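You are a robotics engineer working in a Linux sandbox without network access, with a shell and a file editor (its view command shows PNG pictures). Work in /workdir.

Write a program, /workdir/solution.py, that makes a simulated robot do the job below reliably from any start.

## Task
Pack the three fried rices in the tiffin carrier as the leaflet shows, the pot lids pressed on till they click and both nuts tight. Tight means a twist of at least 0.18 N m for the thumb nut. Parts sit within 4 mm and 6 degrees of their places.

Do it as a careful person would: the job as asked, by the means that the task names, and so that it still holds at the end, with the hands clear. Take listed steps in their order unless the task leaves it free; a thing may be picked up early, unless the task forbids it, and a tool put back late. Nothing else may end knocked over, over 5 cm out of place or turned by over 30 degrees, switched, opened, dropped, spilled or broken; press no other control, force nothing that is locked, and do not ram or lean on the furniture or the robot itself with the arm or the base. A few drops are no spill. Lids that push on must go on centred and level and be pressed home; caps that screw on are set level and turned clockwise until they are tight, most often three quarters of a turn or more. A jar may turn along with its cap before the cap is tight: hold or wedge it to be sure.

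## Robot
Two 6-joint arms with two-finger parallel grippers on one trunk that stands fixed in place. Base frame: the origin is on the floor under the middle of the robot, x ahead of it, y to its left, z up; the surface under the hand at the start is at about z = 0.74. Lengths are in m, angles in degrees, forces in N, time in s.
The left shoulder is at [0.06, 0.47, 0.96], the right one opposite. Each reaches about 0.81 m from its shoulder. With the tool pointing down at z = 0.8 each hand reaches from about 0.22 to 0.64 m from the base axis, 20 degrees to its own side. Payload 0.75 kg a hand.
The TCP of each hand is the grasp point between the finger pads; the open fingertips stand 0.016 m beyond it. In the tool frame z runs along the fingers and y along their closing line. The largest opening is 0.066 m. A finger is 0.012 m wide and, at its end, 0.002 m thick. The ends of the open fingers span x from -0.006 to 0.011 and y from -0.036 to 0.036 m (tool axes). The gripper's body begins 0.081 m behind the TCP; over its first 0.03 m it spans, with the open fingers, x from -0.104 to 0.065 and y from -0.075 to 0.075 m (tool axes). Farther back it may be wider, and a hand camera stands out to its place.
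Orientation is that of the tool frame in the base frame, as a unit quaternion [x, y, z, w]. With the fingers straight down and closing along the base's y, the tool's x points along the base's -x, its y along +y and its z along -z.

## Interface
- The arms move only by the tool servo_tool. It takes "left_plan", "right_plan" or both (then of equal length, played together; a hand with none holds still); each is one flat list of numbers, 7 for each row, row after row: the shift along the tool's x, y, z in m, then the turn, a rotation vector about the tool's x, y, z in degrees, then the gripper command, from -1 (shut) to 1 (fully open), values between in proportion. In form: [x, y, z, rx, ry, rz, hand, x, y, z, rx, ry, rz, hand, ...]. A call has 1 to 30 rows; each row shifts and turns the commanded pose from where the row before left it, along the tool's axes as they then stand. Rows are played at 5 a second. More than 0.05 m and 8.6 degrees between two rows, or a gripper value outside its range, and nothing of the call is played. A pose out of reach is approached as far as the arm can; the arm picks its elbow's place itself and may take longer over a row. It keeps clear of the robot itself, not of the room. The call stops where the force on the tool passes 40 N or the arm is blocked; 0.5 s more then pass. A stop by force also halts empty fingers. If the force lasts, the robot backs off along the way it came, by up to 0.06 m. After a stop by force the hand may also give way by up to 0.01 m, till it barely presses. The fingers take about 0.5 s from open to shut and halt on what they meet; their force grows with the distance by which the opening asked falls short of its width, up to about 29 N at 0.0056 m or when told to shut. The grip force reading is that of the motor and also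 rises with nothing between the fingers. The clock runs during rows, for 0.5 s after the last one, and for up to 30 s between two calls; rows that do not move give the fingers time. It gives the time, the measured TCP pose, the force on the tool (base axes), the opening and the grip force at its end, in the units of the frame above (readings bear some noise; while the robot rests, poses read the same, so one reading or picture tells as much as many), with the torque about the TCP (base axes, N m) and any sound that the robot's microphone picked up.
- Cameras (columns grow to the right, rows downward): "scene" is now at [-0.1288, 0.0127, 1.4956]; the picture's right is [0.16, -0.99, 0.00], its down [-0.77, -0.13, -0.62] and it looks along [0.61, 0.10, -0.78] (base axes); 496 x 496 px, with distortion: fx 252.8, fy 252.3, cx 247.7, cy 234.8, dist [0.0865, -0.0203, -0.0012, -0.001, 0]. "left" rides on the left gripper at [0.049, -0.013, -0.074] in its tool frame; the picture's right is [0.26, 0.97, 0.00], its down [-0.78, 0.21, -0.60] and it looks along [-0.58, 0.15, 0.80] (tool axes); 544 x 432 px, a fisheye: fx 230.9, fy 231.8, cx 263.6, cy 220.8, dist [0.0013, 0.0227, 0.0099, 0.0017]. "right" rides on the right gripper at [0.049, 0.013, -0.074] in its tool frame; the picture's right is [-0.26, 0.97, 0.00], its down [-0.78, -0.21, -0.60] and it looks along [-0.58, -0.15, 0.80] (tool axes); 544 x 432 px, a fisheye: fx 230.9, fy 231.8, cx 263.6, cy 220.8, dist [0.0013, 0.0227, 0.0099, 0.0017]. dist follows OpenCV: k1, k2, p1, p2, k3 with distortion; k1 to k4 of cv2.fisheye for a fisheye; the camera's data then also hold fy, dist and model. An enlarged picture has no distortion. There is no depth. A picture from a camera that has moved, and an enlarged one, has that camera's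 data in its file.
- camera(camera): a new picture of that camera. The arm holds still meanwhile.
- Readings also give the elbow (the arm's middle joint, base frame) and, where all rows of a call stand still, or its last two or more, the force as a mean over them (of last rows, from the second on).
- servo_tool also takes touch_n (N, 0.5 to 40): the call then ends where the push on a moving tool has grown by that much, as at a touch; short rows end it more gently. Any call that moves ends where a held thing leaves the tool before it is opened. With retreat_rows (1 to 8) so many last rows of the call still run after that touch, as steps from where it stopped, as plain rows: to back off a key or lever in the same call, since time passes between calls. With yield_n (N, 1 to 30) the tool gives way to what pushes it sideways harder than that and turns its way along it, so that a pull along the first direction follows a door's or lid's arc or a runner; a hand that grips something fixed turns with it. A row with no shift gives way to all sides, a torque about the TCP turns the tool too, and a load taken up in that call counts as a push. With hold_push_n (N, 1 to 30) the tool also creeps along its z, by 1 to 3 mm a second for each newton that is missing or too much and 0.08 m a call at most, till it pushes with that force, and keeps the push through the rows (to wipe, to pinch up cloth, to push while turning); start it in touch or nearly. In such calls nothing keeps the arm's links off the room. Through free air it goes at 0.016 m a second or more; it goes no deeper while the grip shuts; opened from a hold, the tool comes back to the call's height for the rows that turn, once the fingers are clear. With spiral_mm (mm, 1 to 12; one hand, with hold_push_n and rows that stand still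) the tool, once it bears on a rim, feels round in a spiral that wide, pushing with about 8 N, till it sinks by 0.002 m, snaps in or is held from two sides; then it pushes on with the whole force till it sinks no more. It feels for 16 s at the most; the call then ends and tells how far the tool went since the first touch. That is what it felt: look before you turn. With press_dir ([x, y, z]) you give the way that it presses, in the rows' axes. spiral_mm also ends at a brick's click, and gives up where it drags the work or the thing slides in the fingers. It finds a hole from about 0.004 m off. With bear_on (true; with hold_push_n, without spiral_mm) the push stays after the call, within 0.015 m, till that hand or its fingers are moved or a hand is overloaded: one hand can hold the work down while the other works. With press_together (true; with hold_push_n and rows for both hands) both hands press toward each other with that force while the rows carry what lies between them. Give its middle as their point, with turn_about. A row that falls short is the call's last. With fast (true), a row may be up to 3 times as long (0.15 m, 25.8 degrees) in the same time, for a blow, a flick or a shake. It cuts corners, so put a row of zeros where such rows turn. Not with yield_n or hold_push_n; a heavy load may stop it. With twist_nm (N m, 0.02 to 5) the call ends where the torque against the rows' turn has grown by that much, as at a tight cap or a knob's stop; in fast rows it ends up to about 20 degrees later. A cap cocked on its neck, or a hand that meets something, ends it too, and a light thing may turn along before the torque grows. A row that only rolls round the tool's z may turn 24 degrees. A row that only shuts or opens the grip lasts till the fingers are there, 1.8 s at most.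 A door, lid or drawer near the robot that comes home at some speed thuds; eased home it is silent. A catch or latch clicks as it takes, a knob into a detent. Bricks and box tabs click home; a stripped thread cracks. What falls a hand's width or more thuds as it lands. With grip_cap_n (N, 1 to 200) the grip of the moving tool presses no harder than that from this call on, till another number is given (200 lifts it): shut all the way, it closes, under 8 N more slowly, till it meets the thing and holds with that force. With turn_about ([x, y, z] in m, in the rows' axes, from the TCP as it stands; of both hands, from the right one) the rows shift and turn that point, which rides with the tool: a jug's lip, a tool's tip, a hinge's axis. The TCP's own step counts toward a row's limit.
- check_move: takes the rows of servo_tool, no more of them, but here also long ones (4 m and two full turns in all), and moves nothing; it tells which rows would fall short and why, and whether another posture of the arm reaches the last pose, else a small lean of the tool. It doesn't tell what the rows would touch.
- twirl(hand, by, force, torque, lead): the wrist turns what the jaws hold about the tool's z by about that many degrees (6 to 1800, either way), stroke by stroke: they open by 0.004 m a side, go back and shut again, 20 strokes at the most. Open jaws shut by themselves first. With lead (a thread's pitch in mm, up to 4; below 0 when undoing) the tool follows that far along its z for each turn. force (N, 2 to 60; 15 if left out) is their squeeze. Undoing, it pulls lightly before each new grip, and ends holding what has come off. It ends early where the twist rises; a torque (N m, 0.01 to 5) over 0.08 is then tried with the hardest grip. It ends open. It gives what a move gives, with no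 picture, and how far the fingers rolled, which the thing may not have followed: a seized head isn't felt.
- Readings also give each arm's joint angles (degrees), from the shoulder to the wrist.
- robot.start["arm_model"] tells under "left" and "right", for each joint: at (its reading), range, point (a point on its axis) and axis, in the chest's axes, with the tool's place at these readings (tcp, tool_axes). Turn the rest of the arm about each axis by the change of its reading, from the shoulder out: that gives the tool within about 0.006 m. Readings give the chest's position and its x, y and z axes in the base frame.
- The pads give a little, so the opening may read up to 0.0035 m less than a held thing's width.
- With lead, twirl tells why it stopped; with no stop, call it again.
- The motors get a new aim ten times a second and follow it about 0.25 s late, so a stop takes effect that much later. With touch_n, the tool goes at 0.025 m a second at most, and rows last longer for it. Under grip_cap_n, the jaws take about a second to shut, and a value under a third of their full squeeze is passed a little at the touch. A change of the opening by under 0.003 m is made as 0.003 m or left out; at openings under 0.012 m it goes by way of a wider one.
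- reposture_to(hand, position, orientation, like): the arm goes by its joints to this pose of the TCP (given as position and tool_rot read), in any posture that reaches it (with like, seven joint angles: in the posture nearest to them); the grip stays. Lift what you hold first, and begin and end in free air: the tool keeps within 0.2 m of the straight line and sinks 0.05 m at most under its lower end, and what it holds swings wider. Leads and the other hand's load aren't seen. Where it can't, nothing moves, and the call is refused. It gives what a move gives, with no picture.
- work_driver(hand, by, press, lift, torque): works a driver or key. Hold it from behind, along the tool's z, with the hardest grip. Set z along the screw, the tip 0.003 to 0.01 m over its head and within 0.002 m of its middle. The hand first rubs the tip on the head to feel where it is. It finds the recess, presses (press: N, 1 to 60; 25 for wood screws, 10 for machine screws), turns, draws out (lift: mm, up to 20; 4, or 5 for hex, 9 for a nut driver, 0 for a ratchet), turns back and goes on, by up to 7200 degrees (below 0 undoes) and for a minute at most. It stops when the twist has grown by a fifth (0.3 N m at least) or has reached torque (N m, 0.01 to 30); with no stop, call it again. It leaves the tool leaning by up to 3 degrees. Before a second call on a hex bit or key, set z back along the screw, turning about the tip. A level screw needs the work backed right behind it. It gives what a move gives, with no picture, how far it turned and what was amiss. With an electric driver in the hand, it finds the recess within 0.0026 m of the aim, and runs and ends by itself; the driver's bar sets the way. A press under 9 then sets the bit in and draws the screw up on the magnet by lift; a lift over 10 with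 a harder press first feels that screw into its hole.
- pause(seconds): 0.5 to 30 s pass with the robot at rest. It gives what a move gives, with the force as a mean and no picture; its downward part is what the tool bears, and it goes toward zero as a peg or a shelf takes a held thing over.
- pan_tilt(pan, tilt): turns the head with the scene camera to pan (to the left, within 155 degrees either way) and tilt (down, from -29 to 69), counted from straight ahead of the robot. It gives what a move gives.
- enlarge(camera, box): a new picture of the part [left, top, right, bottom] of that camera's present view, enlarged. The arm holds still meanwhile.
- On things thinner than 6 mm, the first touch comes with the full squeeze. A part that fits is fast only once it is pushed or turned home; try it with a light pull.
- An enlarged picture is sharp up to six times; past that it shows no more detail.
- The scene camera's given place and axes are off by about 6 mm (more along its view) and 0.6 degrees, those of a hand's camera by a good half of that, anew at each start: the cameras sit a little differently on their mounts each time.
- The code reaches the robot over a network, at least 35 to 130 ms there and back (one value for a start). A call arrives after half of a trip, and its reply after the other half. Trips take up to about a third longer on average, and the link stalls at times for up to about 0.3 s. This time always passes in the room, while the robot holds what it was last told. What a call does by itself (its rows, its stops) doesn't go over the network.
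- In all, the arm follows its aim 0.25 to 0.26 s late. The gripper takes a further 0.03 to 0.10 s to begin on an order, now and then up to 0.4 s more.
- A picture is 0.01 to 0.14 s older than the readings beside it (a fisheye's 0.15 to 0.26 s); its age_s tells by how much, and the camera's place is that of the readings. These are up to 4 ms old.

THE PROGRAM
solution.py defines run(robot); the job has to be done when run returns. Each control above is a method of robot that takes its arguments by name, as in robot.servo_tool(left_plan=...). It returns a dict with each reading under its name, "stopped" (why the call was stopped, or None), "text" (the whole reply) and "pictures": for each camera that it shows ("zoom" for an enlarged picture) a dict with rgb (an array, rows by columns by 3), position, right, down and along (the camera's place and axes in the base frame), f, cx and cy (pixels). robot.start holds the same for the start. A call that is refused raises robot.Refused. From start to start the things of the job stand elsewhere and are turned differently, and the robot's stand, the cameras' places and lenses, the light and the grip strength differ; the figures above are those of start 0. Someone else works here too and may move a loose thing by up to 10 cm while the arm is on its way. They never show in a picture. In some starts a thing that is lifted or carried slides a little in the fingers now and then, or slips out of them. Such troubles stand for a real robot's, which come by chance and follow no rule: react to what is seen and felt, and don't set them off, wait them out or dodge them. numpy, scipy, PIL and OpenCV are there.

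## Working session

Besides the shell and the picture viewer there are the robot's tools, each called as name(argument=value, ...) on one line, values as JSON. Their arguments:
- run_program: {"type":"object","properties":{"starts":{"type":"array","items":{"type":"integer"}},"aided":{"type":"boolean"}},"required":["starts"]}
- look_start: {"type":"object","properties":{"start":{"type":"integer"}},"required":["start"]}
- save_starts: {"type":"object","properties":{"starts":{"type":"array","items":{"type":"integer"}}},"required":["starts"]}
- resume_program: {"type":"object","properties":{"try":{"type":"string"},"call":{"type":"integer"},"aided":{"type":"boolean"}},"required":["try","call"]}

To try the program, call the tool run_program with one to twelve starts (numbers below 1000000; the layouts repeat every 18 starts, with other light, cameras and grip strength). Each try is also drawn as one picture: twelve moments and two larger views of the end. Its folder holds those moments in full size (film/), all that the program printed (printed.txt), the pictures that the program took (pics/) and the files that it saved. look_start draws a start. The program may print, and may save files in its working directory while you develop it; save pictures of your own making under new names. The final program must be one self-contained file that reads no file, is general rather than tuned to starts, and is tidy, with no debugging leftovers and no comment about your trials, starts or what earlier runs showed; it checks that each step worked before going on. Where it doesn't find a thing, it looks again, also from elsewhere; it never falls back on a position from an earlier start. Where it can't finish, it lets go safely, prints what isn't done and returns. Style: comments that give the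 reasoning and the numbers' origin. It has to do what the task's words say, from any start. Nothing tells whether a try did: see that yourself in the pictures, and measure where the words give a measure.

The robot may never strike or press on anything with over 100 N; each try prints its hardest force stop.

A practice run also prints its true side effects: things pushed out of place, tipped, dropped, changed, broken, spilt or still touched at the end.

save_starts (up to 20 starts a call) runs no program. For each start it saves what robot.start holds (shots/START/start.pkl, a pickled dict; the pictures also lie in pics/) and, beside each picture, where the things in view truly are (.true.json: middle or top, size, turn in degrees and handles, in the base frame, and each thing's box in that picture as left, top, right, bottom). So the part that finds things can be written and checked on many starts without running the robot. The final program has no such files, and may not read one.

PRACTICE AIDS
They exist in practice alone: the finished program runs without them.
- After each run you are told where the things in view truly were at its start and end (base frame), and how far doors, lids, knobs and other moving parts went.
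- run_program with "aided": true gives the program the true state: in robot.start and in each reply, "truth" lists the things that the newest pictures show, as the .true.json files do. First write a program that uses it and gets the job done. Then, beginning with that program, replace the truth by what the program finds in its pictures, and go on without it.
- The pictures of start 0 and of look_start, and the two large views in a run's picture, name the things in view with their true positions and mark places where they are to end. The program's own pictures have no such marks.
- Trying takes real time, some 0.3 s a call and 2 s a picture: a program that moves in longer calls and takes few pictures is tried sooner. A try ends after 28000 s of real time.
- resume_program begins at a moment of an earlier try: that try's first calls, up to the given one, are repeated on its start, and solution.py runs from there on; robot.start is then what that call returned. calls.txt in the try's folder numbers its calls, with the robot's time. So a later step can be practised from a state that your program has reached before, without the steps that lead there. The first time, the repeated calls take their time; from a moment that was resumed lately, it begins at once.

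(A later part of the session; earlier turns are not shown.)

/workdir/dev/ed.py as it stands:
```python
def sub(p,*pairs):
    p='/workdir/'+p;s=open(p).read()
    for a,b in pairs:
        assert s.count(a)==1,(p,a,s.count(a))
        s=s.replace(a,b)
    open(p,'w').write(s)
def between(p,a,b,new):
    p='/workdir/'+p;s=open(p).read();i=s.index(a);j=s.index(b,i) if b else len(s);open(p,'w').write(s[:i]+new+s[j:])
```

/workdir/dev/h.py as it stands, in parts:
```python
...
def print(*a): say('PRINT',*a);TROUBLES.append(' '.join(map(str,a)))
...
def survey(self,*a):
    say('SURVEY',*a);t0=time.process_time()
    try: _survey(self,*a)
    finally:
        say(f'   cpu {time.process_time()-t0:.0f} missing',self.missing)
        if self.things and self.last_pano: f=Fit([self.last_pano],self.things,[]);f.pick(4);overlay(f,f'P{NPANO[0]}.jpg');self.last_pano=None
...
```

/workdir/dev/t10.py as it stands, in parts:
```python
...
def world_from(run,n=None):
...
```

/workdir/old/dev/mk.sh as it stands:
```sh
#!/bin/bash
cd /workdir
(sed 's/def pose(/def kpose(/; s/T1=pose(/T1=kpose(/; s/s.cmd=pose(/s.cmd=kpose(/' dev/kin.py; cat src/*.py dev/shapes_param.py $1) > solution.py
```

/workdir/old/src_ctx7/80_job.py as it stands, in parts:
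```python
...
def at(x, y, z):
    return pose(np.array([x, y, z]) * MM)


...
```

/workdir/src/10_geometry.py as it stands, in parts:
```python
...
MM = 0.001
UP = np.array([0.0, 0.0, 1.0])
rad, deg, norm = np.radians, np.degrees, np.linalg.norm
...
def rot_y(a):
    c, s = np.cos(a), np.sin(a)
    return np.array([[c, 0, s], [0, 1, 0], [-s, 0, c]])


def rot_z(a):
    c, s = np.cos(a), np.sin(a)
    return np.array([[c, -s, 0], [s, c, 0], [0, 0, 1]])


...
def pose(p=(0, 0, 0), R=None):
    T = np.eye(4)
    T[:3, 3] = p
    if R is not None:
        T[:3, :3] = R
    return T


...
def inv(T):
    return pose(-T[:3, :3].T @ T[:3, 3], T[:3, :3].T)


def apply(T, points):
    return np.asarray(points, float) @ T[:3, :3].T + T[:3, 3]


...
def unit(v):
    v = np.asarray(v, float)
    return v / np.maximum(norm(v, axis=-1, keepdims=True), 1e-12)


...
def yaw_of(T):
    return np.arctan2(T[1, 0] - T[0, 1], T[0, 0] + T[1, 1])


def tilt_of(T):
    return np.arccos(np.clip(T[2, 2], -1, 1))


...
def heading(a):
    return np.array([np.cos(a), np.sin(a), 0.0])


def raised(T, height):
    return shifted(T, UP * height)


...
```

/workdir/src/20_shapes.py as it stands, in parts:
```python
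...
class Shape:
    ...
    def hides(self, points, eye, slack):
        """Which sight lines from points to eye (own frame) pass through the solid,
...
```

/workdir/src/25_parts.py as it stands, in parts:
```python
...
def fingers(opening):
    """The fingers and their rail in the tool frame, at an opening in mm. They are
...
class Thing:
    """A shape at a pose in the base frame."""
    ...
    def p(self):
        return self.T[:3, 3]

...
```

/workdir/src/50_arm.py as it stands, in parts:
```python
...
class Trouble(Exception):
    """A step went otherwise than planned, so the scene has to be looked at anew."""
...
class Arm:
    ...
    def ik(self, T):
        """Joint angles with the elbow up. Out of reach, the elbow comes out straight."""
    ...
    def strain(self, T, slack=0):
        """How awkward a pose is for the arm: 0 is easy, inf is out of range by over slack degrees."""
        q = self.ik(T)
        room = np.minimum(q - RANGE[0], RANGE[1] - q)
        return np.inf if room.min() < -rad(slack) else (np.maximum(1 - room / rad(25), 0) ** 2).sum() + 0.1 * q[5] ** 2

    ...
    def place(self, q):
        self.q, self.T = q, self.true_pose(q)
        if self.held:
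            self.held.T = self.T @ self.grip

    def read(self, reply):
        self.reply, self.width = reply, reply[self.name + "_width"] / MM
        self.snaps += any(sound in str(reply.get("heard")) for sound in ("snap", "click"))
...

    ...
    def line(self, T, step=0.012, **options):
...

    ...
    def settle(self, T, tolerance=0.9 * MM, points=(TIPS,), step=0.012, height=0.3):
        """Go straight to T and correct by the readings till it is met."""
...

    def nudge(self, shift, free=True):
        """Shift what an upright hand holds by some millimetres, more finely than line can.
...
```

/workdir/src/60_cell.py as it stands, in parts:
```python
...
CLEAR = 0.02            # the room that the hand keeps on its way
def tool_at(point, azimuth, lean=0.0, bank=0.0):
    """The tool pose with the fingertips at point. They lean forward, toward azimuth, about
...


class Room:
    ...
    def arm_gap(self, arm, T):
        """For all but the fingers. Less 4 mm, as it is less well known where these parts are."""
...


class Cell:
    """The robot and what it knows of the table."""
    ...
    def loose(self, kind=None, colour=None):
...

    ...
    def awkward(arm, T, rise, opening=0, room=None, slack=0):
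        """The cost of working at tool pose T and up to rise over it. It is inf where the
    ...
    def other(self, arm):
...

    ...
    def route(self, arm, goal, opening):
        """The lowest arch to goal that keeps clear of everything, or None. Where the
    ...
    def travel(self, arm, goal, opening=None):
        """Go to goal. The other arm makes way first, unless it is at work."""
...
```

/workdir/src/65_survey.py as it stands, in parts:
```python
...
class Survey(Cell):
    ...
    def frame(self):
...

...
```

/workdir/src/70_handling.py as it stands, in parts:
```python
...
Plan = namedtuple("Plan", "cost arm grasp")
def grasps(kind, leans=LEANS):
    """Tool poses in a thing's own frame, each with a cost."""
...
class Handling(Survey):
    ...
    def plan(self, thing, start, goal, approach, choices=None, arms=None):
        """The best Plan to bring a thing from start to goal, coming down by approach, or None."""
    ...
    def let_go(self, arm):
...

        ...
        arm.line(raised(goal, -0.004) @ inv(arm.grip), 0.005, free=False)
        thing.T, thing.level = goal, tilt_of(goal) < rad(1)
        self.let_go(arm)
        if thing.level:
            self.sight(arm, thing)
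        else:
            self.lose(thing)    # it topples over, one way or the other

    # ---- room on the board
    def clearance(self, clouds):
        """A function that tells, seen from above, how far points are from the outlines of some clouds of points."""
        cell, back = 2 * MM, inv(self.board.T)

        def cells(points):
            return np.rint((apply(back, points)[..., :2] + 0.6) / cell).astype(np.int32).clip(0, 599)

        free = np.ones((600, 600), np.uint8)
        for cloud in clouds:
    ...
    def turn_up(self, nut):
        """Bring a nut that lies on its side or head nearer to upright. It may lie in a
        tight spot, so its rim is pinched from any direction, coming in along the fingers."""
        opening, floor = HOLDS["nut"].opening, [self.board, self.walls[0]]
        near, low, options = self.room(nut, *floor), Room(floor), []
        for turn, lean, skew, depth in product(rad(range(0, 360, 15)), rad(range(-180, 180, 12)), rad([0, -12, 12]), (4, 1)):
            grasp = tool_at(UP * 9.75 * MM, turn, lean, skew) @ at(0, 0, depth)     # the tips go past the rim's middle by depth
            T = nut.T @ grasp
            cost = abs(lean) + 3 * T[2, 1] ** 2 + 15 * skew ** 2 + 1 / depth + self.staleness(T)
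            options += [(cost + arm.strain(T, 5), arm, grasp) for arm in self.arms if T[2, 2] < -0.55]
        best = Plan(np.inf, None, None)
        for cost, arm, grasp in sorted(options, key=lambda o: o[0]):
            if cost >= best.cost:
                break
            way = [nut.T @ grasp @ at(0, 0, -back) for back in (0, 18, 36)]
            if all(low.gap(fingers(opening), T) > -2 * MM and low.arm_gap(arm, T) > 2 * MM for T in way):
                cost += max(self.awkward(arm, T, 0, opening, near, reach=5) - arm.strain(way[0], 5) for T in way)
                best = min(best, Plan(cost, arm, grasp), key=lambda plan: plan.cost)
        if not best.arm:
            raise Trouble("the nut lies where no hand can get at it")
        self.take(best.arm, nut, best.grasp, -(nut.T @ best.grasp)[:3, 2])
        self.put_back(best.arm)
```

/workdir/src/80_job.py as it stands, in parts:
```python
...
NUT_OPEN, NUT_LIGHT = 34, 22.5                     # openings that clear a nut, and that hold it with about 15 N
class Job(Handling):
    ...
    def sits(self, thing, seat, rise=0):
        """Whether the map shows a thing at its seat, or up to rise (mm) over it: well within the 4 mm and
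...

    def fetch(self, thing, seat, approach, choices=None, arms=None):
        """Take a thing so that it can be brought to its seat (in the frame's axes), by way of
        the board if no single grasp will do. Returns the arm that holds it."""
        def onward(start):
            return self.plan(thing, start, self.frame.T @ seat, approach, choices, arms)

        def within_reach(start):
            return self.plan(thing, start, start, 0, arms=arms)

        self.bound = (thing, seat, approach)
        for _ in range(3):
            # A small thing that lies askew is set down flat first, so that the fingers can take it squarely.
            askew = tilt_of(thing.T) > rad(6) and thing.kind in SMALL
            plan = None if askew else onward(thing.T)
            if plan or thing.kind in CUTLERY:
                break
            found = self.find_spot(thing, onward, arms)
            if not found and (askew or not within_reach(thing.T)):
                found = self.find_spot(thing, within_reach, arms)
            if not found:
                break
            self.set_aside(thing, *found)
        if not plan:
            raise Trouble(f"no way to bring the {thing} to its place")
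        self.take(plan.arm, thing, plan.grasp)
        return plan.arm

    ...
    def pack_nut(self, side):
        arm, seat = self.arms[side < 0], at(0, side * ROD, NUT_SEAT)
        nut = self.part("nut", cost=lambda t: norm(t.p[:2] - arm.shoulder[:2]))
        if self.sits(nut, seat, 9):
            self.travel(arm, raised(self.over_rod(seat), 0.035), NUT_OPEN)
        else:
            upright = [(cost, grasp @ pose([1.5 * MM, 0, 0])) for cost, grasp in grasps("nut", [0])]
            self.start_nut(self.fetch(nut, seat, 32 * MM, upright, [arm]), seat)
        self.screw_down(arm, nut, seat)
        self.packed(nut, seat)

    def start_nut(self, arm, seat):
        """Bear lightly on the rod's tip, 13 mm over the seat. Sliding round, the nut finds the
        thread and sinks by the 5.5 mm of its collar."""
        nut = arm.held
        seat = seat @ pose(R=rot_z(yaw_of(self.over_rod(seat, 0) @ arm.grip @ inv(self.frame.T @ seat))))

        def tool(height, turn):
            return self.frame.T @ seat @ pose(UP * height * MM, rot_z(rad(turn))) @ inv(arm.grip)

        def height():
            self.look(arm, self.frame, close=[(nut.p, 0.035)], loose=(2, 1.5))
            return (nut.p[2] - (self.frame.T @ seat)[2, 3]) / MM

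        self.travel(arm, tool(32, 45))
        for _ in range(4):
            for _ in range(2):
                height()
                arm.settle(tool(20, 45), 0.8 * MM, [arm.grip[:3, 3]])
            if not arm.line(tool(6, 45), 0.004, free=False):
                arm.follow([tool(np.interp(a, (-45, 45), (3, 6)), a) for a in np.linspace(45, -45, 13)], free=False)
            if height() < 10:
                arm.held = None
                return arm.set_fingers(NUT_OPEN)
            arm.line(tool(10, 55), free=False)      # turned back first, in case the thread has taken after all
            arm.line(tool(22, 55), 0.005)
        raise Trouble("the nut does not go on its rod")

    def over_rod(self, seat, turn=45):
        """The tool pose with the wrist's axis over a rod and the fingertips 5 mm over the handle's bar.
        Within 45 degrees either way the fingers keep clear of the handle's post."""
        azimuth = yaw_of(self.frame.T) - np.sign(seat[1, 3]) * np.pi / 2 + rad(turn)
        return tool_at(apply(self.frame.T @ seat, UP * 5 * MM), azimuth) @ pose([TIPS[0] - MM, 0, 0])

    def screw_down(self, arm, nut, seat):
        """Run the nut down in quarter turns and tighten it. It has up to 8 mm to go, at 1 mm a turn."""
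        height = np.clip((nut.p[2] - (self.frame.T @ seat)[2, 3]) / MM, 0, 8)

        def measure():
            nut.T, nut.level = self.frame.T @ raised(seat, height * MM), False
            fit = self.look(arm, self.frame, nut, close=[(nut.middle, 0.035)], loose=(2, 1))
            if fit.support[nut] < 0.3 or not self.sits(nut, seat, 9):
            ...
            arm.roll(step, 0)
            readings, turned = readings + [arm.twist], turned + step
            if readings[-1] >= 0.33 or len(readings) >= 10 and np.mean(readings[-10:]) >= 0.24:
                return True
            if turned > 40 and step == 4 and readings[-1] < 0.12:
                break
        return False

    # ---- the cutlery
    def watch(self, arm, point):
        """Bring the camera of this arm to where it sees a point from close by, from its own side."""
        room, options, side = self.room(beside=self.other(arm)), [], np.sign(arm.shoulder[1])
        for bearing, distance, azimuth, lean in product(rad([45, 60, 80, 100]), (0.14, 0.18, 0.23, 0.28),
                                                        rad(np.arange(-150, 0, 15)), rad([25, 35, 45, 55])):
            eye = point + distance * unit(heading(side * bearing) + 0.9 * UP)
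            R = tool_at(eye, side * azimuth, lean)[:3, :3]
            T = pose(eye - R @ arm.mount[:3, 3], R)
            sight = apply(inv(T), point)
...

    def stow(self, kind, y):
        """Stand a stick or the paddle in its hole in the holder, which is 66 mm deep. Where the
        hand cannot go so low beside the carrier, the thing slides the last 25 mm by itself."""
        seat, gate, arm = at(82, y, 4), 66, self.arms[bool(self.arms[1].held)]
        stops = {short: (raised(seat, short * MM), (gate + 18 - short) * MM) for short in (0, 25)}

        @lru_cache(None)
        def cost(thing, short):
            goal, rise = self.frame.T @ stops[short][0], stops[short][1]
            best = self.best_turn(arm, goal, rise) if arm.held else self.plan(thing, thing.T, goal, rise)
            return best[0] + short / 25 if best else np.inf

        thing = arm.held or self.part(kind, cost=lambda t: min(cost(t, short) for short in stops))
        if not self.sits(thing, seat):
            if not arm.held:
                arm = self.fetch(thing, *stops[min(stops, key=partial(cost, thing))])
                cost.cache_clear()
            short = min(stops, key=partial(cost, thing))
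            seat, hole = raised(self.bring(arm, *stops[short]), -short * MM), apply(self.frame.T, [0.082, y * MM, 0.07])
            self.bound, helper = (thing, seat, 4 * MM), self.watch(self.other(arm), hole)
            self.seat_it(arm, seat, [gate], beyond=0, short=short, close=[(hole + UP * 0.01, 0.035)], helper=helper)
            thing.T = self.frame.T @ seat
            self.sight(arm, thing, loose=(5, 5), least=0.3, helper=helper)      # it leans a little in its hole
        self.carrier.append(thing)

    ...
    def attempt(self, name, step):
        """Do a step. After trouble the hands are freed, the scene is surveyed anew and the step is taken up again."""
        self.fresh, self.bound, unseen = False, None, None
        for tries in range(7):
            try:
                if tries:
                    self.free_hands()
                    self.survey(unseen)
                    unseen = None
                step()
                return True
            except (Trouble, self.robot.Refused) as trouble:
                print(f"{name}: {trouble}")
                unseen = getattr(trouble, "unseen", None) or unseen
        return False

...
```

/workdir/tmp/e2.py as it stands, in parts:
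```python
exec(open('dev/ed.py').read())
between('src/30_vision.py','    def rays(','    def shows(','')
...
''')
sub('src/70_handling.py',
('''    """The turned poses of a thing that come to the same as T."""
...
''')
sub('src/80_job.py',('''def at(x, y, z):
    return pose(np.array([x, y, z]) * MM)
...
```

```bash
cd /workdir; cat > tmp/e3.py <<'E'
exec(open('dev/ed.py').read())
between('src/70_handling.py','''            if all(low.gap(fingers(opening), T) > -2''','''        if not best.arm:
            raise Trouble("the nut lies''','''            if all(arm.strain(T, 5) < np.inf and low.gap(fingers(opening), T) > -2 * MM and low.arm_gap(arm, T) > 2 * MM for T in way):
                gap = min(min(near.gap(fingers(opening), T), near.arm_gap(arm, T)) for T in way)
                cost += 3 * (1 - gap / CLEAR) ** 2 if gap > 2 * MM else np.inf
                best = min(best, Plan(cost, arm, grasp), key=lambda plan: plan.cost)
''')
sub('src/80_job.py',
('''        self.bound = (thing, seat, approach)
        for _ in range(3):
            # A small thing''','''        self.bound = (thing, seat, approach)
        for _ in range(3):
            if thing.kind == "nut" and tilt_of(thing.T) > rad(25):
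                self.turn_up(thing)
                if thing in self.missing:
                    self.survey()
                if thing in self.missing:
                    raise Trouble("the nut is not found again")
        for _ in range(3):
            # A small thing'''),
('''        self.fresh, self.bound, unseen = False, None, None''','''        self.fresh, self.bound, self.used, unseen = False, None, (), None'''),
('''        if self.sits(nut, seat, 9):
            self.travel(arm, raised(self.over_rod(seat), 0.035), NUT_OPEN)
        else:
            upright = [(cost, grasp @ pose([1.5 * MM, 0, 0])) for cost, grasp in grasps("nut", [0])]
            self.start_nut(self.fetch(nut, seat, 32 * MM, upright, [arm]), seat)
        self.screw_down''','''        if not self.sits(nut, seat, 9):
            self.start_nut(self.fetch(nut, seat, 32 * MM, list(grasps("nut", [0])), [arm]), seat)
        self.travel(arm, raised(self.over_rod(seat), 0.025), NUT_OPEN)
        self.screw_down'''),
("self.watch(self.other(arm), hole)","self.watch(self.other(arm), hole, [45, 60, 80, 100], [42])"))
between('src/80_job.py','    def start_nut(','    def over_rod(','''    def start_nut(self, arm, seat):
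        """Lower a nut on its rod, whose tip stands 13 mm over the seat, till it meets the thread at 8 mm.

        The tip has about 1 mm of play in the nut's collar, and a miss tips the nut over between the fingers. The
        hand's own camera cannot judge so finely along its line of sight, so the other hand looks across that line."""
        nut = arm.held
        seat = seat @ pose(R=rot_z(yaw_of(self.over_rod(seat, 45 * np.sign(seat[1, 3])) @ arm.grip @ inv(self.frame.T @ seat))))

        def tool(height):
            return self.frame.T @ raised(seat, height * MM) @ inv(arm.grip)

        def measure():
            fit = self.sight(arm, self.frame, loose=(1.5, 1), least=0.25, close=[(nut.p, 0.03)], helper=helper)
            if fit.support[nut] < 0.25 or tilt_of(-tool(0)) > rad(25):
                raise Trouble("the nut has slipped in the fingers")
            return (nut.p - (self.frame.T @ seat)[:3, 3]) / MM

        def centre(goal):
            for _ in range(7):
                miss = goal - measure()
                if tilt_of(nut.T) > rad(2.5) or norm(miss[:2]) > 3:
                    arm.settle(tool(21), 0.8 * MM, [arm.grip[:3, 3], -0.05 * UP])
                elif norm(miss[:2]) > 0.4 or abs(miss[2]) > 1.8:
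                    arm.nudge(miss * MM)
                else:
                    break

        def sinks(depth, most):
            arm.nudge(UP * (tool(depth)[2, 3] - arm.T[2, 3]), free=False)
            off = measure()
            return off[2] < most and norm(off[:2]) < 2.5 and tilt_of(nut.T) < rad(10)

        self.travel(arm, tool(28))
        helper = self.watch(self.other(arm), apply(self.frame.T @ seat, UP * 15 * MM), [100, 110, 120, 132], [20, 27, 35])
        for aside in [np.zeros(3)] * 2 + [0.9 * heading(a) for a in rad([0, 180, 90, 270])]:
            centre(aside + 16 * UP)
            if sinks(9.5, 12.3) and sinks(6, 10.5):
                return self.let_go(arm)
            arm.nudge(UP * (tool(20)[2, 3] - arm.T[2, 3]), free=False)
        raise Trouble("the nut does not go on its rod")

''')
between('src/80_job.py','    # ---- the cutlery','    def stow(','    # ---- the cutlery\n')
sub('src/70_handling.py',('''    # ---- room on the board
''','''    def watch(self, arm, point, bearings, heights):
        """Bring the camera of this arm to where it sees a point from close by. The bearings (from straight
        ahead, toward the arm's own side) and heights are in degrees. Returns the arm, or None if there is no such place."""
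        room, options, side = self.room(beside=self.other(arm)), [], np.sign(arm.shoulder[1])
        for bearing, height, distance in product(rad(bearings), rad(heights), (0.14, 0.18, 0.23, 0.28)):
            eye = point + distance * unit(heading(side * bearing) + np.tan(height) * UP)
            for azimuth, lean in product(rad(range(-150, 0, 15)), rad([0, 12, 25, 35, 45, 55])):
                R = tool_at(eye, side * azimuth, lean)[:3, :3]
                T = pose(eye - R @ arm.mount[:3, 3], R)
                sight = apply(inv(T), point)
                off_axis = np.arccos(unit(sight - arm.mount[:3, 3]) @ arm.mount[:3, 2])
                if off_axis < rad(36) and not fingers(66).hides(np.array([sight]), arm.mount[:3, 3], -9 * MM)[0]:
                    options.append((10 * distance + abs(bearing - rad(bearings[2])) + height + off_axis ** 2, T))
        options = [(cost + self.awkward(arm, T, 0.03, 66, room, slack=-8), T) for cost, T in options]
        for cost, T in sorted(options, key=lambda o: o[0])[:8]:
            if cost < np.inf and self.route(arm, T, 66):
                self.travel(arm, T, 66)
                return arm
        return None

    # ---- room on the board
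'''))
E
python tmp/e3.py; cat > dev/t11.py <<'E'
__name__='x';exec(open('/workdir/dev/t10.py').read())
_tr=Cell.travel
def tr(s,arm,T,*a):
    print('  travel',arm.name,T[:3,3]*1e3,'q',deg(arm.ik(T)),'z',T[:3,2]*100,'y',T[:3,1]*100,flush=True);_tr(s,arm,T,*a)
Cell.travel=tr
for run,nutT in(('014_147',None),('014_59',pose([.630,-.298,.7477],rot_y(rad(56))))):
    c=world_from(run)
    if nutT is not None:
        c.things.append(Thing('nut',nutT));c.frame.T=at(410,10,749);c.things=[t for t in c.things if t.kind in('frame','board','nut','stick','paddle')]
    nut=max(c.loose('nut'),key=lambda t:t.p[0]);t0=time.time()
    try: c.turn_up(nut);print(run,'->',nut.p*1e3,deg(tilt_of(nut.T)),time.time()-t0)
    except Trouble as e: print(e,time.time()-t0)
E
python dev/t11.py
```

```text
  travel left [ 254.  550. 1056.] q [ 22. -29. 118.  -0.  91.  22.] z [   0.    0. -100.] y [  0. 100.   0.]
  travel right [ 254. -550. 1056.] q [-22. -29. 118.   0.  91. -22.] z [   0.    0. -100.] y [  0. 100.   0.]Traceback (most recent call last):
  File "/workdir/dev/t11.py", line 11, in <module>
    try: c.turn_up(nut);print(run,'->',nut.p*1e3,deg(tilt_of(nut.T)),time.time()-t0)
         ~~~~~~~~~^^^^^
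  File "/workdir/src/70_handling.py", line 270, in turn_up
    self.take(best.arm, nut, best.grasp, -(nut.T @ best.grasp)[:3, 2])
    ~~~~~~~~~^^^^^^^^^^^^^^^^^^^^^^^^^^^^^^^^^^^^^^^^^^^^^^^^^^^^^^^^^
  File "/workdir/src/70_handling.py", line 115, in take
    self.grab(arm, thing, grasp, side)
    ~~~~~~~~~^^^^^^^^^^^^^^^^^^^^^^^^^
TypeError: grab() takes 4 positional arguments but 5 were given
```

```bash
cd /workdir; ls; ls dev; wc -l src/*.py; cat dev/mk.sh; cat dev/h.py
```

```text
dev
lay.py
mont.py
old
pics
runs
shots
solution.py
src
start0
tmp
b1.py
bundle.py
d0.py
d1.py
d2.py
d3.py
dims.py
dims2.py
e3.py
e4.py
ed.py
env.py
err.py
f1.py
f2.py
f3.py
f4.py
fake.py
g1.py
h.py
h_old.py
id1.py
id2.py
id3.py
id4.py
id5.py
id6.py
id7.py
kin.py
lg.sh
mk.sh
names.py
nl.py
plot.py
replay.py
shapes_param.py
t1.py
t10.py
t11.py
t2.py
t3.py
t4.py
t5.py
t6.py
t7.py
t8.py
t9.py
top.py
util.py
x1.py
x2.py
x3.py
x4.py
x5.py
x6.py
    10 src/00_head.py
   104 src/10_geometry.py
   135 src/20_shapes.py
   196 src/25_parts.py
   253 src/30_vision.py
   141 src/40_finding.py
   234 src/50_arm.py
   288 src/60_cell.py
   155 src/65_survey.py
   271 src/70_handling.py
   482 src/80_job.py
  2269 total
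#!/bin/bash
cd /workdir
cat src/*.py "$@" > solution.py
# ======== dev harness
import pickle,time,traceback,base64,os,sys
from PIL import Image
np.set_printoptions(precision=1,suppress=True,linewidth=170)
KIND={'tier':'tier','pot':'pot','pot lid':'cap','carrier lid':'lid','carrier handle':'handle','thumb nut':'nut','chopstick':'stick','paddle':'paddle'}
def truth_world(c,truth):
    th=[]
    for t in truth:
        k=KIND.get(t['name']) or KIND.get(t['name'].split()[-1])
        if k:
            T=pose([*t['centre'][:2],.749 if t['tilt']<3 else t['foot_top_z'][0]],rot_z(rad(t['yaw']+90) if k in('tier','handle') else 0))
            th.append(Thing(k,T,colour=t['name'].split()[0] if k in('tier','pot') else None));th[-1].tilt=t['tilt'];th[-1].level=t['tilt']<3 and k not in CUTLERY
    lid=[t for t in th if t.kind=='lid'][0].p
    B=np.array([lid[0]+.1,lid[1]+.165,.749])
    for t in th:
        if t.tilt>3 and t.kind not in CUTLERY:
            d=t.p-B;out=unit([np.sign(d[0]),0,0] if abs(d[0])-.17>abs(d[1])-.41 else [0,np.sign(d[1]),0]);z=t.p[2];m=t.middle
            t.T=pose(t.p,rot(cross(UP,out)*rad(t.tilt))@t.T[:3,:3]);t.T[:2,3]+=(m-t.middle)[:2];t.T[2,3]+=z-t.cloud[:,2].min()
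    c.things=th+[Thing('board',pose(B)),Thing('frame',pose(B+[.04,0,0]))];c.carrier=[c.things[-1]];c.set_board(c.things[-2]);c.missing=[]
LOG=[];NPIC=[0];T0=time.time();OUT=open('log.txt','w',buffering=1);ROBOT=[None];NOW=[0]
_print=print
def say(*a): _print(f'[{NOW[0]:.0f}]',*a,file=OUT)
LUT=(255*(np.arange(256)/255)**.75).astype(np.uint8)
def overlay(fit,name):
    ims=[]
    for v,o,uv,n,J in fit.linearise():
        im=cv2.resize(LUT[v.rgb],None,fx=1.3,fy=1.3,interpolation=cv2.INTER_CUBIC)
        for u in ((uv+.5)*1.3).astype(int):
            if 0<=u[1]<im.shape[0] and 0<=u[0]<im.shape[1]: im[u[1],u[0]]=(0,255,255)
        ims.append(im)
    if ims:
        h=max(i.shape[0] for i in ims);Image.fromarray(np.hstack([np.pad(i,((0,h-i.shape[0]),(0,0),(0,0))) for i in ims])).save(name,quality=90)
def rel(A,B):
    D=inv(A)@B;return f"{D[:3,3]*1e3} {deg(rotvec(D[:3,:3]))}"
_look=Cell.look
def look(self,arm,*targets,**k):
    T1=arm.T;g1=arm.anchor;P=[t.T for t in targets];t0=time.process_time();fit=_look(self,arm,*targets,**k);NPIC[0]+=1
    overlay(fit,f'L{NPIC[0]:03d}.jpg');e=twist_to(T1,arm.T)
    s=f"L{NPIC[0]} {arm.name[0]} sc{fit.score:.2f} d{e[:3]*1e3}{deg(e[3:])}"
    for t,p in zip(targets,P): s+=f" | {t} {fit.support.get(t,0):.2f}/{fit.seen.get(t,0)} {(t.p-p[:3,3])*1e3} y{deg(wrap(yaw_of(t.T)-yaw_of(p))):.1f} t{deg(tilt_of(t.T)):.1f}"
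    if arm.held: s+=f" | held {fit.support.get(arm.held,0):.2f}/{fit.seen.get(arm.held,0)} {rel(g1,arm.grip)}{'' if g1 is arm.anchor else ' SLID'} @{apply(inv(self.carrier[0].T),arm.held.p)*1e3} t{deg(tilt_of(arm.held.T)):.1f}"
    say(s)
    LOG.append(('look',arm.name,arm.q,arm.T,arm.held and arm.held.kind,arm.errors,arm.mount,arm.width,[(t.kind,t.colour,t.T,t is arm.held,fit.support.get(t),fit.seen.get(t)) for t in self.things],NPIC[0]))
    return fit
Cell.look=look
_follow=Arm.follow
def follow(self,path,**k):
    r=_follow(self,path,**k);e=twist_to(path[-1],self.T)
    LOG.append(('move',self.name,self.q,e,len(path),k))
    say(f"   m {self.name[0]} n{len(path)} e{e[:3]*1e3}{deg(e[3:])} F{np.array(self.reply[self.name+'_contact_force'])} w{self.width:.1f}",'' if k.get('free',1) else 'touch',r or '')
    return r
Arm.follow=follow
_read=Arm.read
def read(self,reply):
    _read(self,reply);NOW[0]=reply['time']
    if reply.get('heard'): say('   SOUND',reply['heard'])
    if reply.get('stopped'): say('   STOPPED',reply['stopped'])
Arm.read=read
def traced(cls,*names):
    def wrapf(f,n):
        def g(self,*a,**k):
            say(n.upper(),*[x.name if isinstance(x,Arm) else (x[:3,3]*1e3 if isinstance(x,np.ndarray) and x.shape==(4,4) else x) for x in a if not callable(x) and not isinstance(x,(list,Plan))])
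            if n=='grab': say('   q',deg(a[0].ik(a[1].T@a[2])).round(),'lean',deg(tilt_of(-a[2])).round())
            return f(self,*a,**k)
        return g
    for n in names: setattr(cls,n,wrapf(getattr(cls,n),n))
traced(Job,'grab','set_aside','drag','fetch','insert','lower','let_go','check_seated','put_down','watch','start_nut','screw_down')
traced(Job,'free_hands','put_back','lose')
def scene_zoom(c,centre,r,name):
    v=View(c.robot.camera(camera='scene')['pictures']['scene']);z=c.close_up('scene',v,np.array(centre),r)
    if z is not None: Image.fromarray((255*(z.rgb/255.)**.7).astype(np.uint8)).save(name)
STOP=99;NSTEP=[0];NPANO=[0];TROUBLES=[]
def print(*a): say('PRINT',*a);TROUBLES.append(' '.join(map(str,a)))
_pano=Survey.panorama
def panorama(self,*a):
    v=_pano(self,*a);NPANO[0]+=1;self.last_pano=v
    pickle.dump(dict(rgb=v.rgb.round().astype(np.uint8),f=v.f[0],cx=v.centre[0]+PIXEL_ORIGIN,cy=v.centre[1]+PIXEL_ORIGIN,**dict(zip(("right","down","along","position"),v.T[:3].T)),
        things=[(t.kind,t.colour,t.T,t.level,t in self.carrier) for t in self.things]),open(f'pano{NPANO[0]}.pkl','wb'))
    return v
Survey.panorama=panorama
_find=Finder.find
def find(self,thing,others,rests):
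    r=_find(self,thing,others,rests)
    if r>0: say(f'   find {thing} {r:.2f} {thing.p*1e3} y{deg(yaw_of(thing.T)):.0f} t{deg(tilt_of(thing.T)):.0f}')
    return r
Finder.find=find
_survey=Survey.survey
def survey(self,*a):
    say('SURVEY',*a);t0=time.process_time()
    try: _survey(self,*a)
    finally:
        say(f'   cpu {time.process_time()-t0:.0f} missing',self.missing)
        if self.things and self.last_pano: f=Fit([self.last_pano],self.things,[]);f.pick(4);overlay(f,f'P{NPANO[0]}.jpg');self.last_pano=None
Survey.survey=survey
_attempt=Job.attempt
def attempt(self,name,step):
    if NSTEP[0]>STOP: return True
    pickle.dump(LOG,open('log.pkl','wb'));say('STEP',NSTEP[0],name);NSTEP[0]+=1;ROBOT[0]=self
    return _attempt(self,name,step)
Job.attempt=attempt
_tighten=Job.tighten
def tighten(arm):
    tw=[];_roll=arm.roll
    def roll(*a,**k):
        r=_roll(*a,**k);tw.append(round(arm.twist,2));return r
    arm.roll=roll;r=_tighten(arm);del arm.roll;say('TIGHTEN',r,tw);return r
Job.tighten=staticmethod(tighten)
_run=run
def run(robot):
    try: _run(robot);scene_zoom(ROBOT[0],ROBOT[0].frame.p+.1*UP,.17,'end.jpg')
    except Exception: say(traceback.format_exc()[-1500:]);_print(traceback.format_exc()[-150:])
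    pickle.dump(LOG,open('log.pkl','wb'));_print(len(TROUBLES)-1,'troubles;',TROUBLES[-1][:40] if TROUBLES else '','; real',round(time.time()-T0),'cpu',round(time.process_time()),'MB',__import__('resource').getrusage(0).ru_maxrss//1024)
```

```bash
cd /workdir; cat src/70_handling.py
```

```text
# ---------------------------------------------------------------- taking and putting
# For each kind, in mm: its width between the fingers, how far they open to take it and the
# heights of the fingertips on it. Then how many turned poses of it are alike.
Hold = namedtuple("Hold", "width opening heights alike")
ROUND = 24
HOLDS = {"tier": Hold(3, 22, [31], 2), "pot": Hold(36, 52, [24], ROUND), "cap": Hold(41, 56, [2], ROUND),
         "lid": Hold(20.6, 40, [16], ROUND), "handle": Hold(16.5, 36, [29], 2), "nut": Hold(26, 36, [6], ROUND),
         "stick": Hold(6.5, 24, [115, 140, 162], ROUND), "paddle": Hold(4, 24, [95, 122], 2),
         "frame": Hold(4, 16, [4.5], 1)}
LEANS = (0, 10, -10, 20, -20, 28, -28, 35, -35, 45, -45, 55, -55)     # leaning, a hand reaches farther
Plan = namedtuple("Plan", "cost arm grasp")


def grasps(kind, leans=LEANS):
    """Tool poses in a thing's own frame, each with a cost."""
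    hold = HOLDS[kind]
    for lean, height in product(rad(leans), hold.heights):
        z = UP * (height + 4.5 * abs(np.sin(lean))) * MM      # a leaning fingertip's corner hangs lower
        cost = 2 * lean ** 2 + (lean < 0) * 0.2
        if kind in ("tier", "frame"):
            # A tier by its wall, about midway between the lugs; the frame by the front of its ring.
            sides, widest = ((0, np.pi), 30) if kind == "tier" else ((np.pi,), 60)
            for side, off, way in product(sides, rad(np.arange(-widest, widest + 1, 15)), BOTH):
                tool = tool_at(z + heading(side + off) * 58.5 * MM, side + off + way * np.pi / 2, lean)
                yield cost + 2 * off ** 2 * (kind == "tier"), tool
        else:
            for azimuth in np.arange(hold.alike) * 2 * np.pi / hold.alike + np.pi / 2:
                # The handle's grip is round, so the fingers may also stand aslant across it.
                for along, bank in product((0, -18, 18, -33, 33), rad([0, -14, 14])) if kind == "handle" else [(0, 0)]:
                    point = z + [0, along * MM, 0] + 8 * MM * (UP - rot_z(azimuth) @ rot_x(bank) @ UP)
                    yield cost + (along / 28) ** 2 + 10 * bank ** 2, tool_at(point, azimuth, lean, bank)


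def alike(thing, T):
    """The poses of a thing, turned about the vertical, that come to the same as T."""
    count = HOLDS[thing.kind].alike
    return [pose(T[:3, 3], rot_z(2 * np.pi * k / count) @ T[:3, :3]) for k in range(count)]


def hover(thing, start, grasp):
    """How far over a grasp the fingertips are well clear of the thing."""
    if thing.kind in CUTLERY:
        return 0.055            # enough to lift it out of the 45 mm high rack
    top = apply(start, thing.shape.cloud)[:, 2].max() if thing.kind != "frame" else start[2, 3] + 15 * MM
    return top + 16 * MM - apply(start @ grasp, TIPS)[2]


class Handling(Survey):
    used = ()       # the tool poses of the present step's grasps

    def staleness(self, T):
        """A thing that still lies where it was grasped before was not got that way, so other ways are preferred."""
        return 1.5 * sum(norm(twist_to(U, T) * [1, 1, 1, 0.03, 0.03, 0.03]) < 0.018 for U in self.used)

    def plan(self, thing, start, goal, approach, choices=None, arms=None):
        """The best Plan to bring a thing from start to goal, coming down by approach, or None."""
        hold = HOLDS[thing.kind]
        floor = [t for t in self.things if t.kind == "board"] + self.walls[:1]
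        near, low, known = self.room(thing, *floor), Room(floor), {}

        def cost_at(arm, T, rise, opening, careful=False):
            key = (arm.name, round(rise, 4), opening, careful, (T.round(5) + 0.0).tobytes())
            if key not in known:
                known[key] = self.awkward(arm, T, rise, opening, careful and near)
                if careful and (low.gap(fingers(opening), T) < -MM or low.arm_gap(arm, T) < 4 * MM):
                    known[key] = np.inf
            return known[key]

        options = []
        for (cost, grasp), arm in product(choices or grasps(thing.kind), arms or self.arms):
            pick = (arm, start @ grasp, hover(thing, start, grasp), hold.opening)
            cost += 12 * pick[1][2, 1] ** 2     # fingers that close aslant would shove the thing
            first = cost + cost_at(*pick) if cost < 5 else np.inf
            for turned in alike(thing, goal) if first < np.inf else ():
                put = (arm, turned @ grasp, approach, round(hold.width) + 9)
                options.append((first + cost_at(*put), cost, pick, put, grasp))
        best = Plan(np.inf, None, None)
        for least, cost, pick, put, grasp in sorted(options, key=lambda o: o[0]):
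            if least >= best.cost:
                break
            cost += cost_at(*pick, True) + self.staleness(pick[1])
            if cost < best.cost and cost + cost_at(*put, True) < best.cost:
                best = Plan(cost + cost_at(*put, True), pick[0], grasp)
        return best if best.arm else None

    def grab(self, arm, thing, grasp, side=UP):
        """Come from one side and shut the fingers on a thing, where it proves to be."""
        hold, over = HOLDS[thing.kind], hover(thing, thing.T, grasp)
        close = [(thing.middle, 0.035)] if thing.kind == "nut" else []
        self.used += (thing.T @ grasp,)
        self.travel(arm, shifted(thing.T @ grasp, side * over), hold.opening)
        self.check_round(self.sight(arm, thing, close=close, loose=(4, 4)))
        arm.settle(shifted(thing.T @ grasp, side * (over - 8 * MM)), 2 * MM)
        self.sight(arm, thing, close=close, loose=(1.5, 2))
        arm.settle(shifted(thing.T @ grasp, side * (over - 8 * MM)), 1.5 * MM)
        arm.settle(thing.T @ grasp, 1.2 * MM, step=0.01, height=0.45)
        if thing.kind == "frame":       # its ring is only 3.4 mm high, so the fingertips go right down on the plate
            arm.line(raised(thing.T @ grasp, -2 * MM), free=False)
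        arm.set_fingers(0)
        if not self.grips(arm, thing):
            raise Trouble(f"the {thing} is not between the fingers")

    @staticmethod
    def grips(arm, thing):
        width = HOLDS[thing.kind].width
        return abs(arm.width - width) < min(5, width - 1)

    def check_round(self, fit):
        """Someone else works here too. If a thing nearby is gone from its place, it may now be in the way."""
        for thing in () if self.fresh else self.loose():
            if fit.seen.get(thing, 0) > 50 and fit.support[thing] < 0.22:
                raise Trouble(f"the {thing} seems to have been moved")

    def take(self, arm, thing, grasp, side=UP):
        self.grab(arm, thing, grasp, side)
        # As the fingers shut, they bring the place they pinch into their middle.
        grip = inv(arm.T) @ thing.T
        arm.held, arm.grip = thing, shifted(grip, [0, -apply(grip @ grasp, TIPS)[1], 0])
        arm.anchor = arm.grip
        arm.line(shifted(arm.T, side * (0.055 if thing.kind in CUTLERY else 0.03)), 0.01)
        self.look(arm)

    def best_turn(self, arm, goal, rise):
        """The cost of putting what the hand holds at goal, coming down by rise, and goal turned as
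        suits best. This is chosen only now, as the thing may have swung in the fingers."""
        room, opening = self.room(self.board, self.walls[0]), round(HOLDS[arm.held.kind].width) + 9
        costs = [(self.awkward(arm, T @ inv(arm.grip), rise, opening, room, slack=3), T) for T in alike(arm.held, goal)]
        return min(costs, key=lambda c: c[0])

    def carry(self, arm, goal, rise):
        """Bring what the hand holds to rise over goal. Returns goal with its best turn."""
        cost, goal = self.best_turn(arm, goal, rise)
        if cost == np.inf:
            raise Trouble(f"the {arm.held} is held so that it cannot be put in its place")
        self.travel(arm, raised(goal, rise) @ inv(arm.grip))
        return goal

    def let_go(self, arm):
        thing, arm.held = arm.held, None
        arm.set_fingers(max(HOLDS[thing.kind].width + 9, 15))
        arm.line(raised(arm.T, hover(thing, thing.T, inv(arm.grip))))

    def put_down(self, arm, goal):
        """Set what the hand holds on the board."""
        thing, goal = arm.held, self.carry(arm, goal, 0.025)
        self.look(arm)
        arm.settle(raised(goal, 0.012) @ inv(arm.grip), 2 * MM)
        arm.line(raised(goal, -0.004) @ inv(arm.grip), 0.005, free=False)
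        thing.T, thing.level = goal, tilt_of(goal) < rad(1)
        self.let_go(arm)
        if thing.level:
            self.sight(arm, thing)
        else:
            self.lose(thing)    # it topples over, one way or the other

    def watch(self, arm, point, bearings, heights):
        """Bring the camera of this arm to where it sees a point from close by. The bearings (from straight
        ahead, toward the arm's own side) and heights are in degrees. Returns the arm, or None if there is no such place."""
        room, options, side = self.room(beside=self.other(arm)), [], np.sign(arm.shoulder[1])
        for bearing, height, distance in product(rad(bearings), rad(heights), (0.14, 0.18, 0.23, 0.28)):
            eye = point + distance * unit(heading(side * bearing) + np.tan(height) * UP)
            for azimuth, lean in product(rad(range(-150, 0, 15)), rad([0, 12, 25, 35, 45, 55])):
                R = tool_at(eye, side * azimuth, lean)[:3, :3]
                T = pose(eye - R @ arm.mount[:3, 3], R)
                sight = apply(inv(T), point)
                off_axis = np.arccos(unit(sight - arm.mount[:3, 3]) @ arm.mount[:3, 2])
                if off_axis < rad(36) and not fingers(66).hides(np.array([sight]), arm.mount[:3, 3], -9 * MM)[0]:
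                    options.append((10 * distance + abs(bearing - rad(bearings[2])) + height + off_axis ** 2, T))
        options = [(cost + self.awkward(arm, T, 0.03, 66, room, slack=-8), T) for cost, T in options]
        for cost, T in sorted(options, key=lambda o: o[0])[:8]:
            if cost < np.inf and self.route(arm, T, 66):
                self.travel(arm, T, 66)
                return arm
        return None

    # ---- room on the board
    def clearance(self, clouds):
        """A function that tells, seen from above, how far points are from the outlines of some clouds of points."""
        cell, back = 2 * MM, inv(self.board.T)

        def cells(points):
            return np.rint((apply(back, points)[..., :2] + 0.6) / cell).astype(np.int32).clip(0, 599)

        free = np.ones((600, 600), np.uint8)
        for cloud in clouds:
            cv2.fillConvexPoly(free, cv2.convexHull(cells(cloud)), 0)
        distance = cv2.distanceTransform(free, cv2.DIST_L2, 5) * cell
        return lambda points: distance[tuple(np.moveaxis(cells(points), -1, 0)[::-1])]

    def spots(self, thing, price, keep_free):
        """Free places for a thing on the board, or on the table to its left. The best
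        come first, and no two of them are alike."""
        rack = self.board.cloud[self.board.shape.cloud[:, 2] > 0]
        clearance = self.clearance([t.cloud for t in self.standing() if t not in (thing, self.board)] + [rack, *keep_free])
        places = np.array([[x, y, -9 * (y > 410)] for x in range(-150, 151, 10) for y in range(-390, 501, 10)]) * MM
        inside, found = (BOARD_HALF - np.abs(places[:, :2])), []
        for yaw in [0] if HOLDS[thing.kind].alike == ROUND else rad(np.arange(0, 180, 30)):
            outline = np.vstack([thing.shape.cloud, [0, 0, 0]]) @ rot_z(yaw).T
            # It may stand out over the board's edge so long as its middle is well within.
            size = outline.max(0)[:2]
            allowed = apply(self.board.T, places[(inside > 0.35 * size + 15 * MM).all(1) | (-inside[:, 1] > size[1] + 10 * MM)])
            gaps = clearance(allowed[:, None] + outline).min(1)
            found += [(price(p) + 2 * (1 - min(gap / 0.035, 1)) ** 2 + (p[2] < BOARD_TOP - MM), pose(p, rot_z(yaw)))
                      for p, gap in zip(allowed, gaps) if gap > 6 * MM]
        given = []
        for _, T in sorted(found, key=lambda f: f[0]):
            if all(norm(twist_to(T, U) * [1, 1, 1, 0, 0, 0.05]) > 0.025 for U in given):
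                given.append(T)
                yield T

    def stretch(self, *points, arms=None):
        """A quick guess at the cost of working at all these points with one arm."""
        return min(sum(max(norm(p[:2] - arm.shoulder[:2]) / 0.1 - 5.3, 0) ** 2 for p in points) for arm in arms or self.arms)

    def find_spot(self, thing, then, arms=None, keep_free=()):
        """A Plan and a free spot to set a thing down flat, or None. From there one of
        arms is to take it on; then gives the Plan for that."""
        def price(p):
            return self.stretch(thing.p, p) + 2 * self.stretch(p, arms=arms) + norm(p - thing.p)

        found = []
        if self.plan(thing, thing.T, thing.T, 0):
            for _, spot in zip(range(50), self.spots(thing, price, keep_free)):
                first = self.plan(thing, thing.T, spot, 0.025)
                second = first and then(spot)
                if second:
                    found.append((first.cost + second.cost, first, spot))
                    if min(f[0] for f in found) < 1.5 * len(found):
                        break
        return min(found, key=lambda f: f[0])[1:] if found else None

    def set_aside(self, thing, plan, spot):
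        self.take(plan.arm, thing, plan.grasp)
        self.put_down(plan.arm, spot)

    def put_back(self, arm):
        """Set what the hand holds on the nearest free spot where it can be taken again. A nut is set as
        nearly upright as the hand can lean before its camera, or the mount behind, meets the board."""
        thing, rest = arm.held, pose()
        lean = np.arctan2(-arm.grip[0, 2], -arm.grip[2, 2])
        if thing.kind == "nut" and not rad(-33) < lean < rad(43):
            R = rot_y(np.pi - np.clip(lean, rad(-33), rad(43))) @ arm.grip[:3, :3]
            rest = pose(-UP * (thing.shape.cloud @ R[2]).min(), R)
        for _, spot in zip(range(40), self.spots(thing, lambda p: self.stretch(p, arms=[arm]) + 3 * norm(p - thing.p), [])):
            if self.best_turn(arm, spot @ rest, 0.025)[0] < 3 and self.plan(thing, spot, spot, 0):
                return self.put_down(arm, spot @ rest)
        raise Trouble(f"no room to set the {thing} down")

    def turn_up(self, nut):
        """Bring a nut that lies on its side or head nearer to upright. It may lie in a
        tight spot, so its rim is pinched from any direction, coming in along the fingers."""
        opening, floor = HOLDS["nut"].opening, [self.board, self.walls[0]]
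        near, low, options = self.room(nut, *floor), Room(floor), []
        for turn, lean, skew, depth in product(rad(range(0, 360, 15)), rad(range(-180, 180, 12)), rad([0, -12, 12]), (4, 1)):
            grasp = tool_at(UP * 9.75 * MM, turn, lean, skew) @ at(0, 0, depth)     # the tips go past the rim's middle by depth
            T = nut.T @ grasp
            cost = abs(lean) + 3 * T[2, 1] ** 2 + 15 * skew ** 2 + 1 / depth + self.staleness(T)
            options += [(cost + arm.strain(T, 5), arm, grasp) for arm in self.arms if T[2, 2] < -0.55]
        best = Plan(np.inf, None, None)
        for cost, arm, grasp in sorted(options, key=lambda o: o[0]):
            if cost >= best.cost:
                break
            way = [nut.T @ grasp @ at(0, 0, -back) for back in (0, 18, 36)]
            if all(arm.strain(T, 5) < np.inf and low.gap(fingers(opening), T) > -2 * MM and low.arm_gap(arm, T) > 2 * MM for T in way):
                gap = min(min(near.gap(fingers(opening), T), near.arm_gap(arm, T)) for T in way)
                cost += 3 * (1 - gap / CLEAR) ** 2 if gap > 2 * MM else np.inf
                best = min(best, Plan(cost, arm, grasp), key=lambda plan: plan.cost)
        if not best.arm:
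            raise Trouble("the nut lies where no hand can get at it")
        self.take(best.arm, nut, best.grasp, -(nut.T @ best.grasp)[:3, 2])
        self.put_back(best.arm)
```

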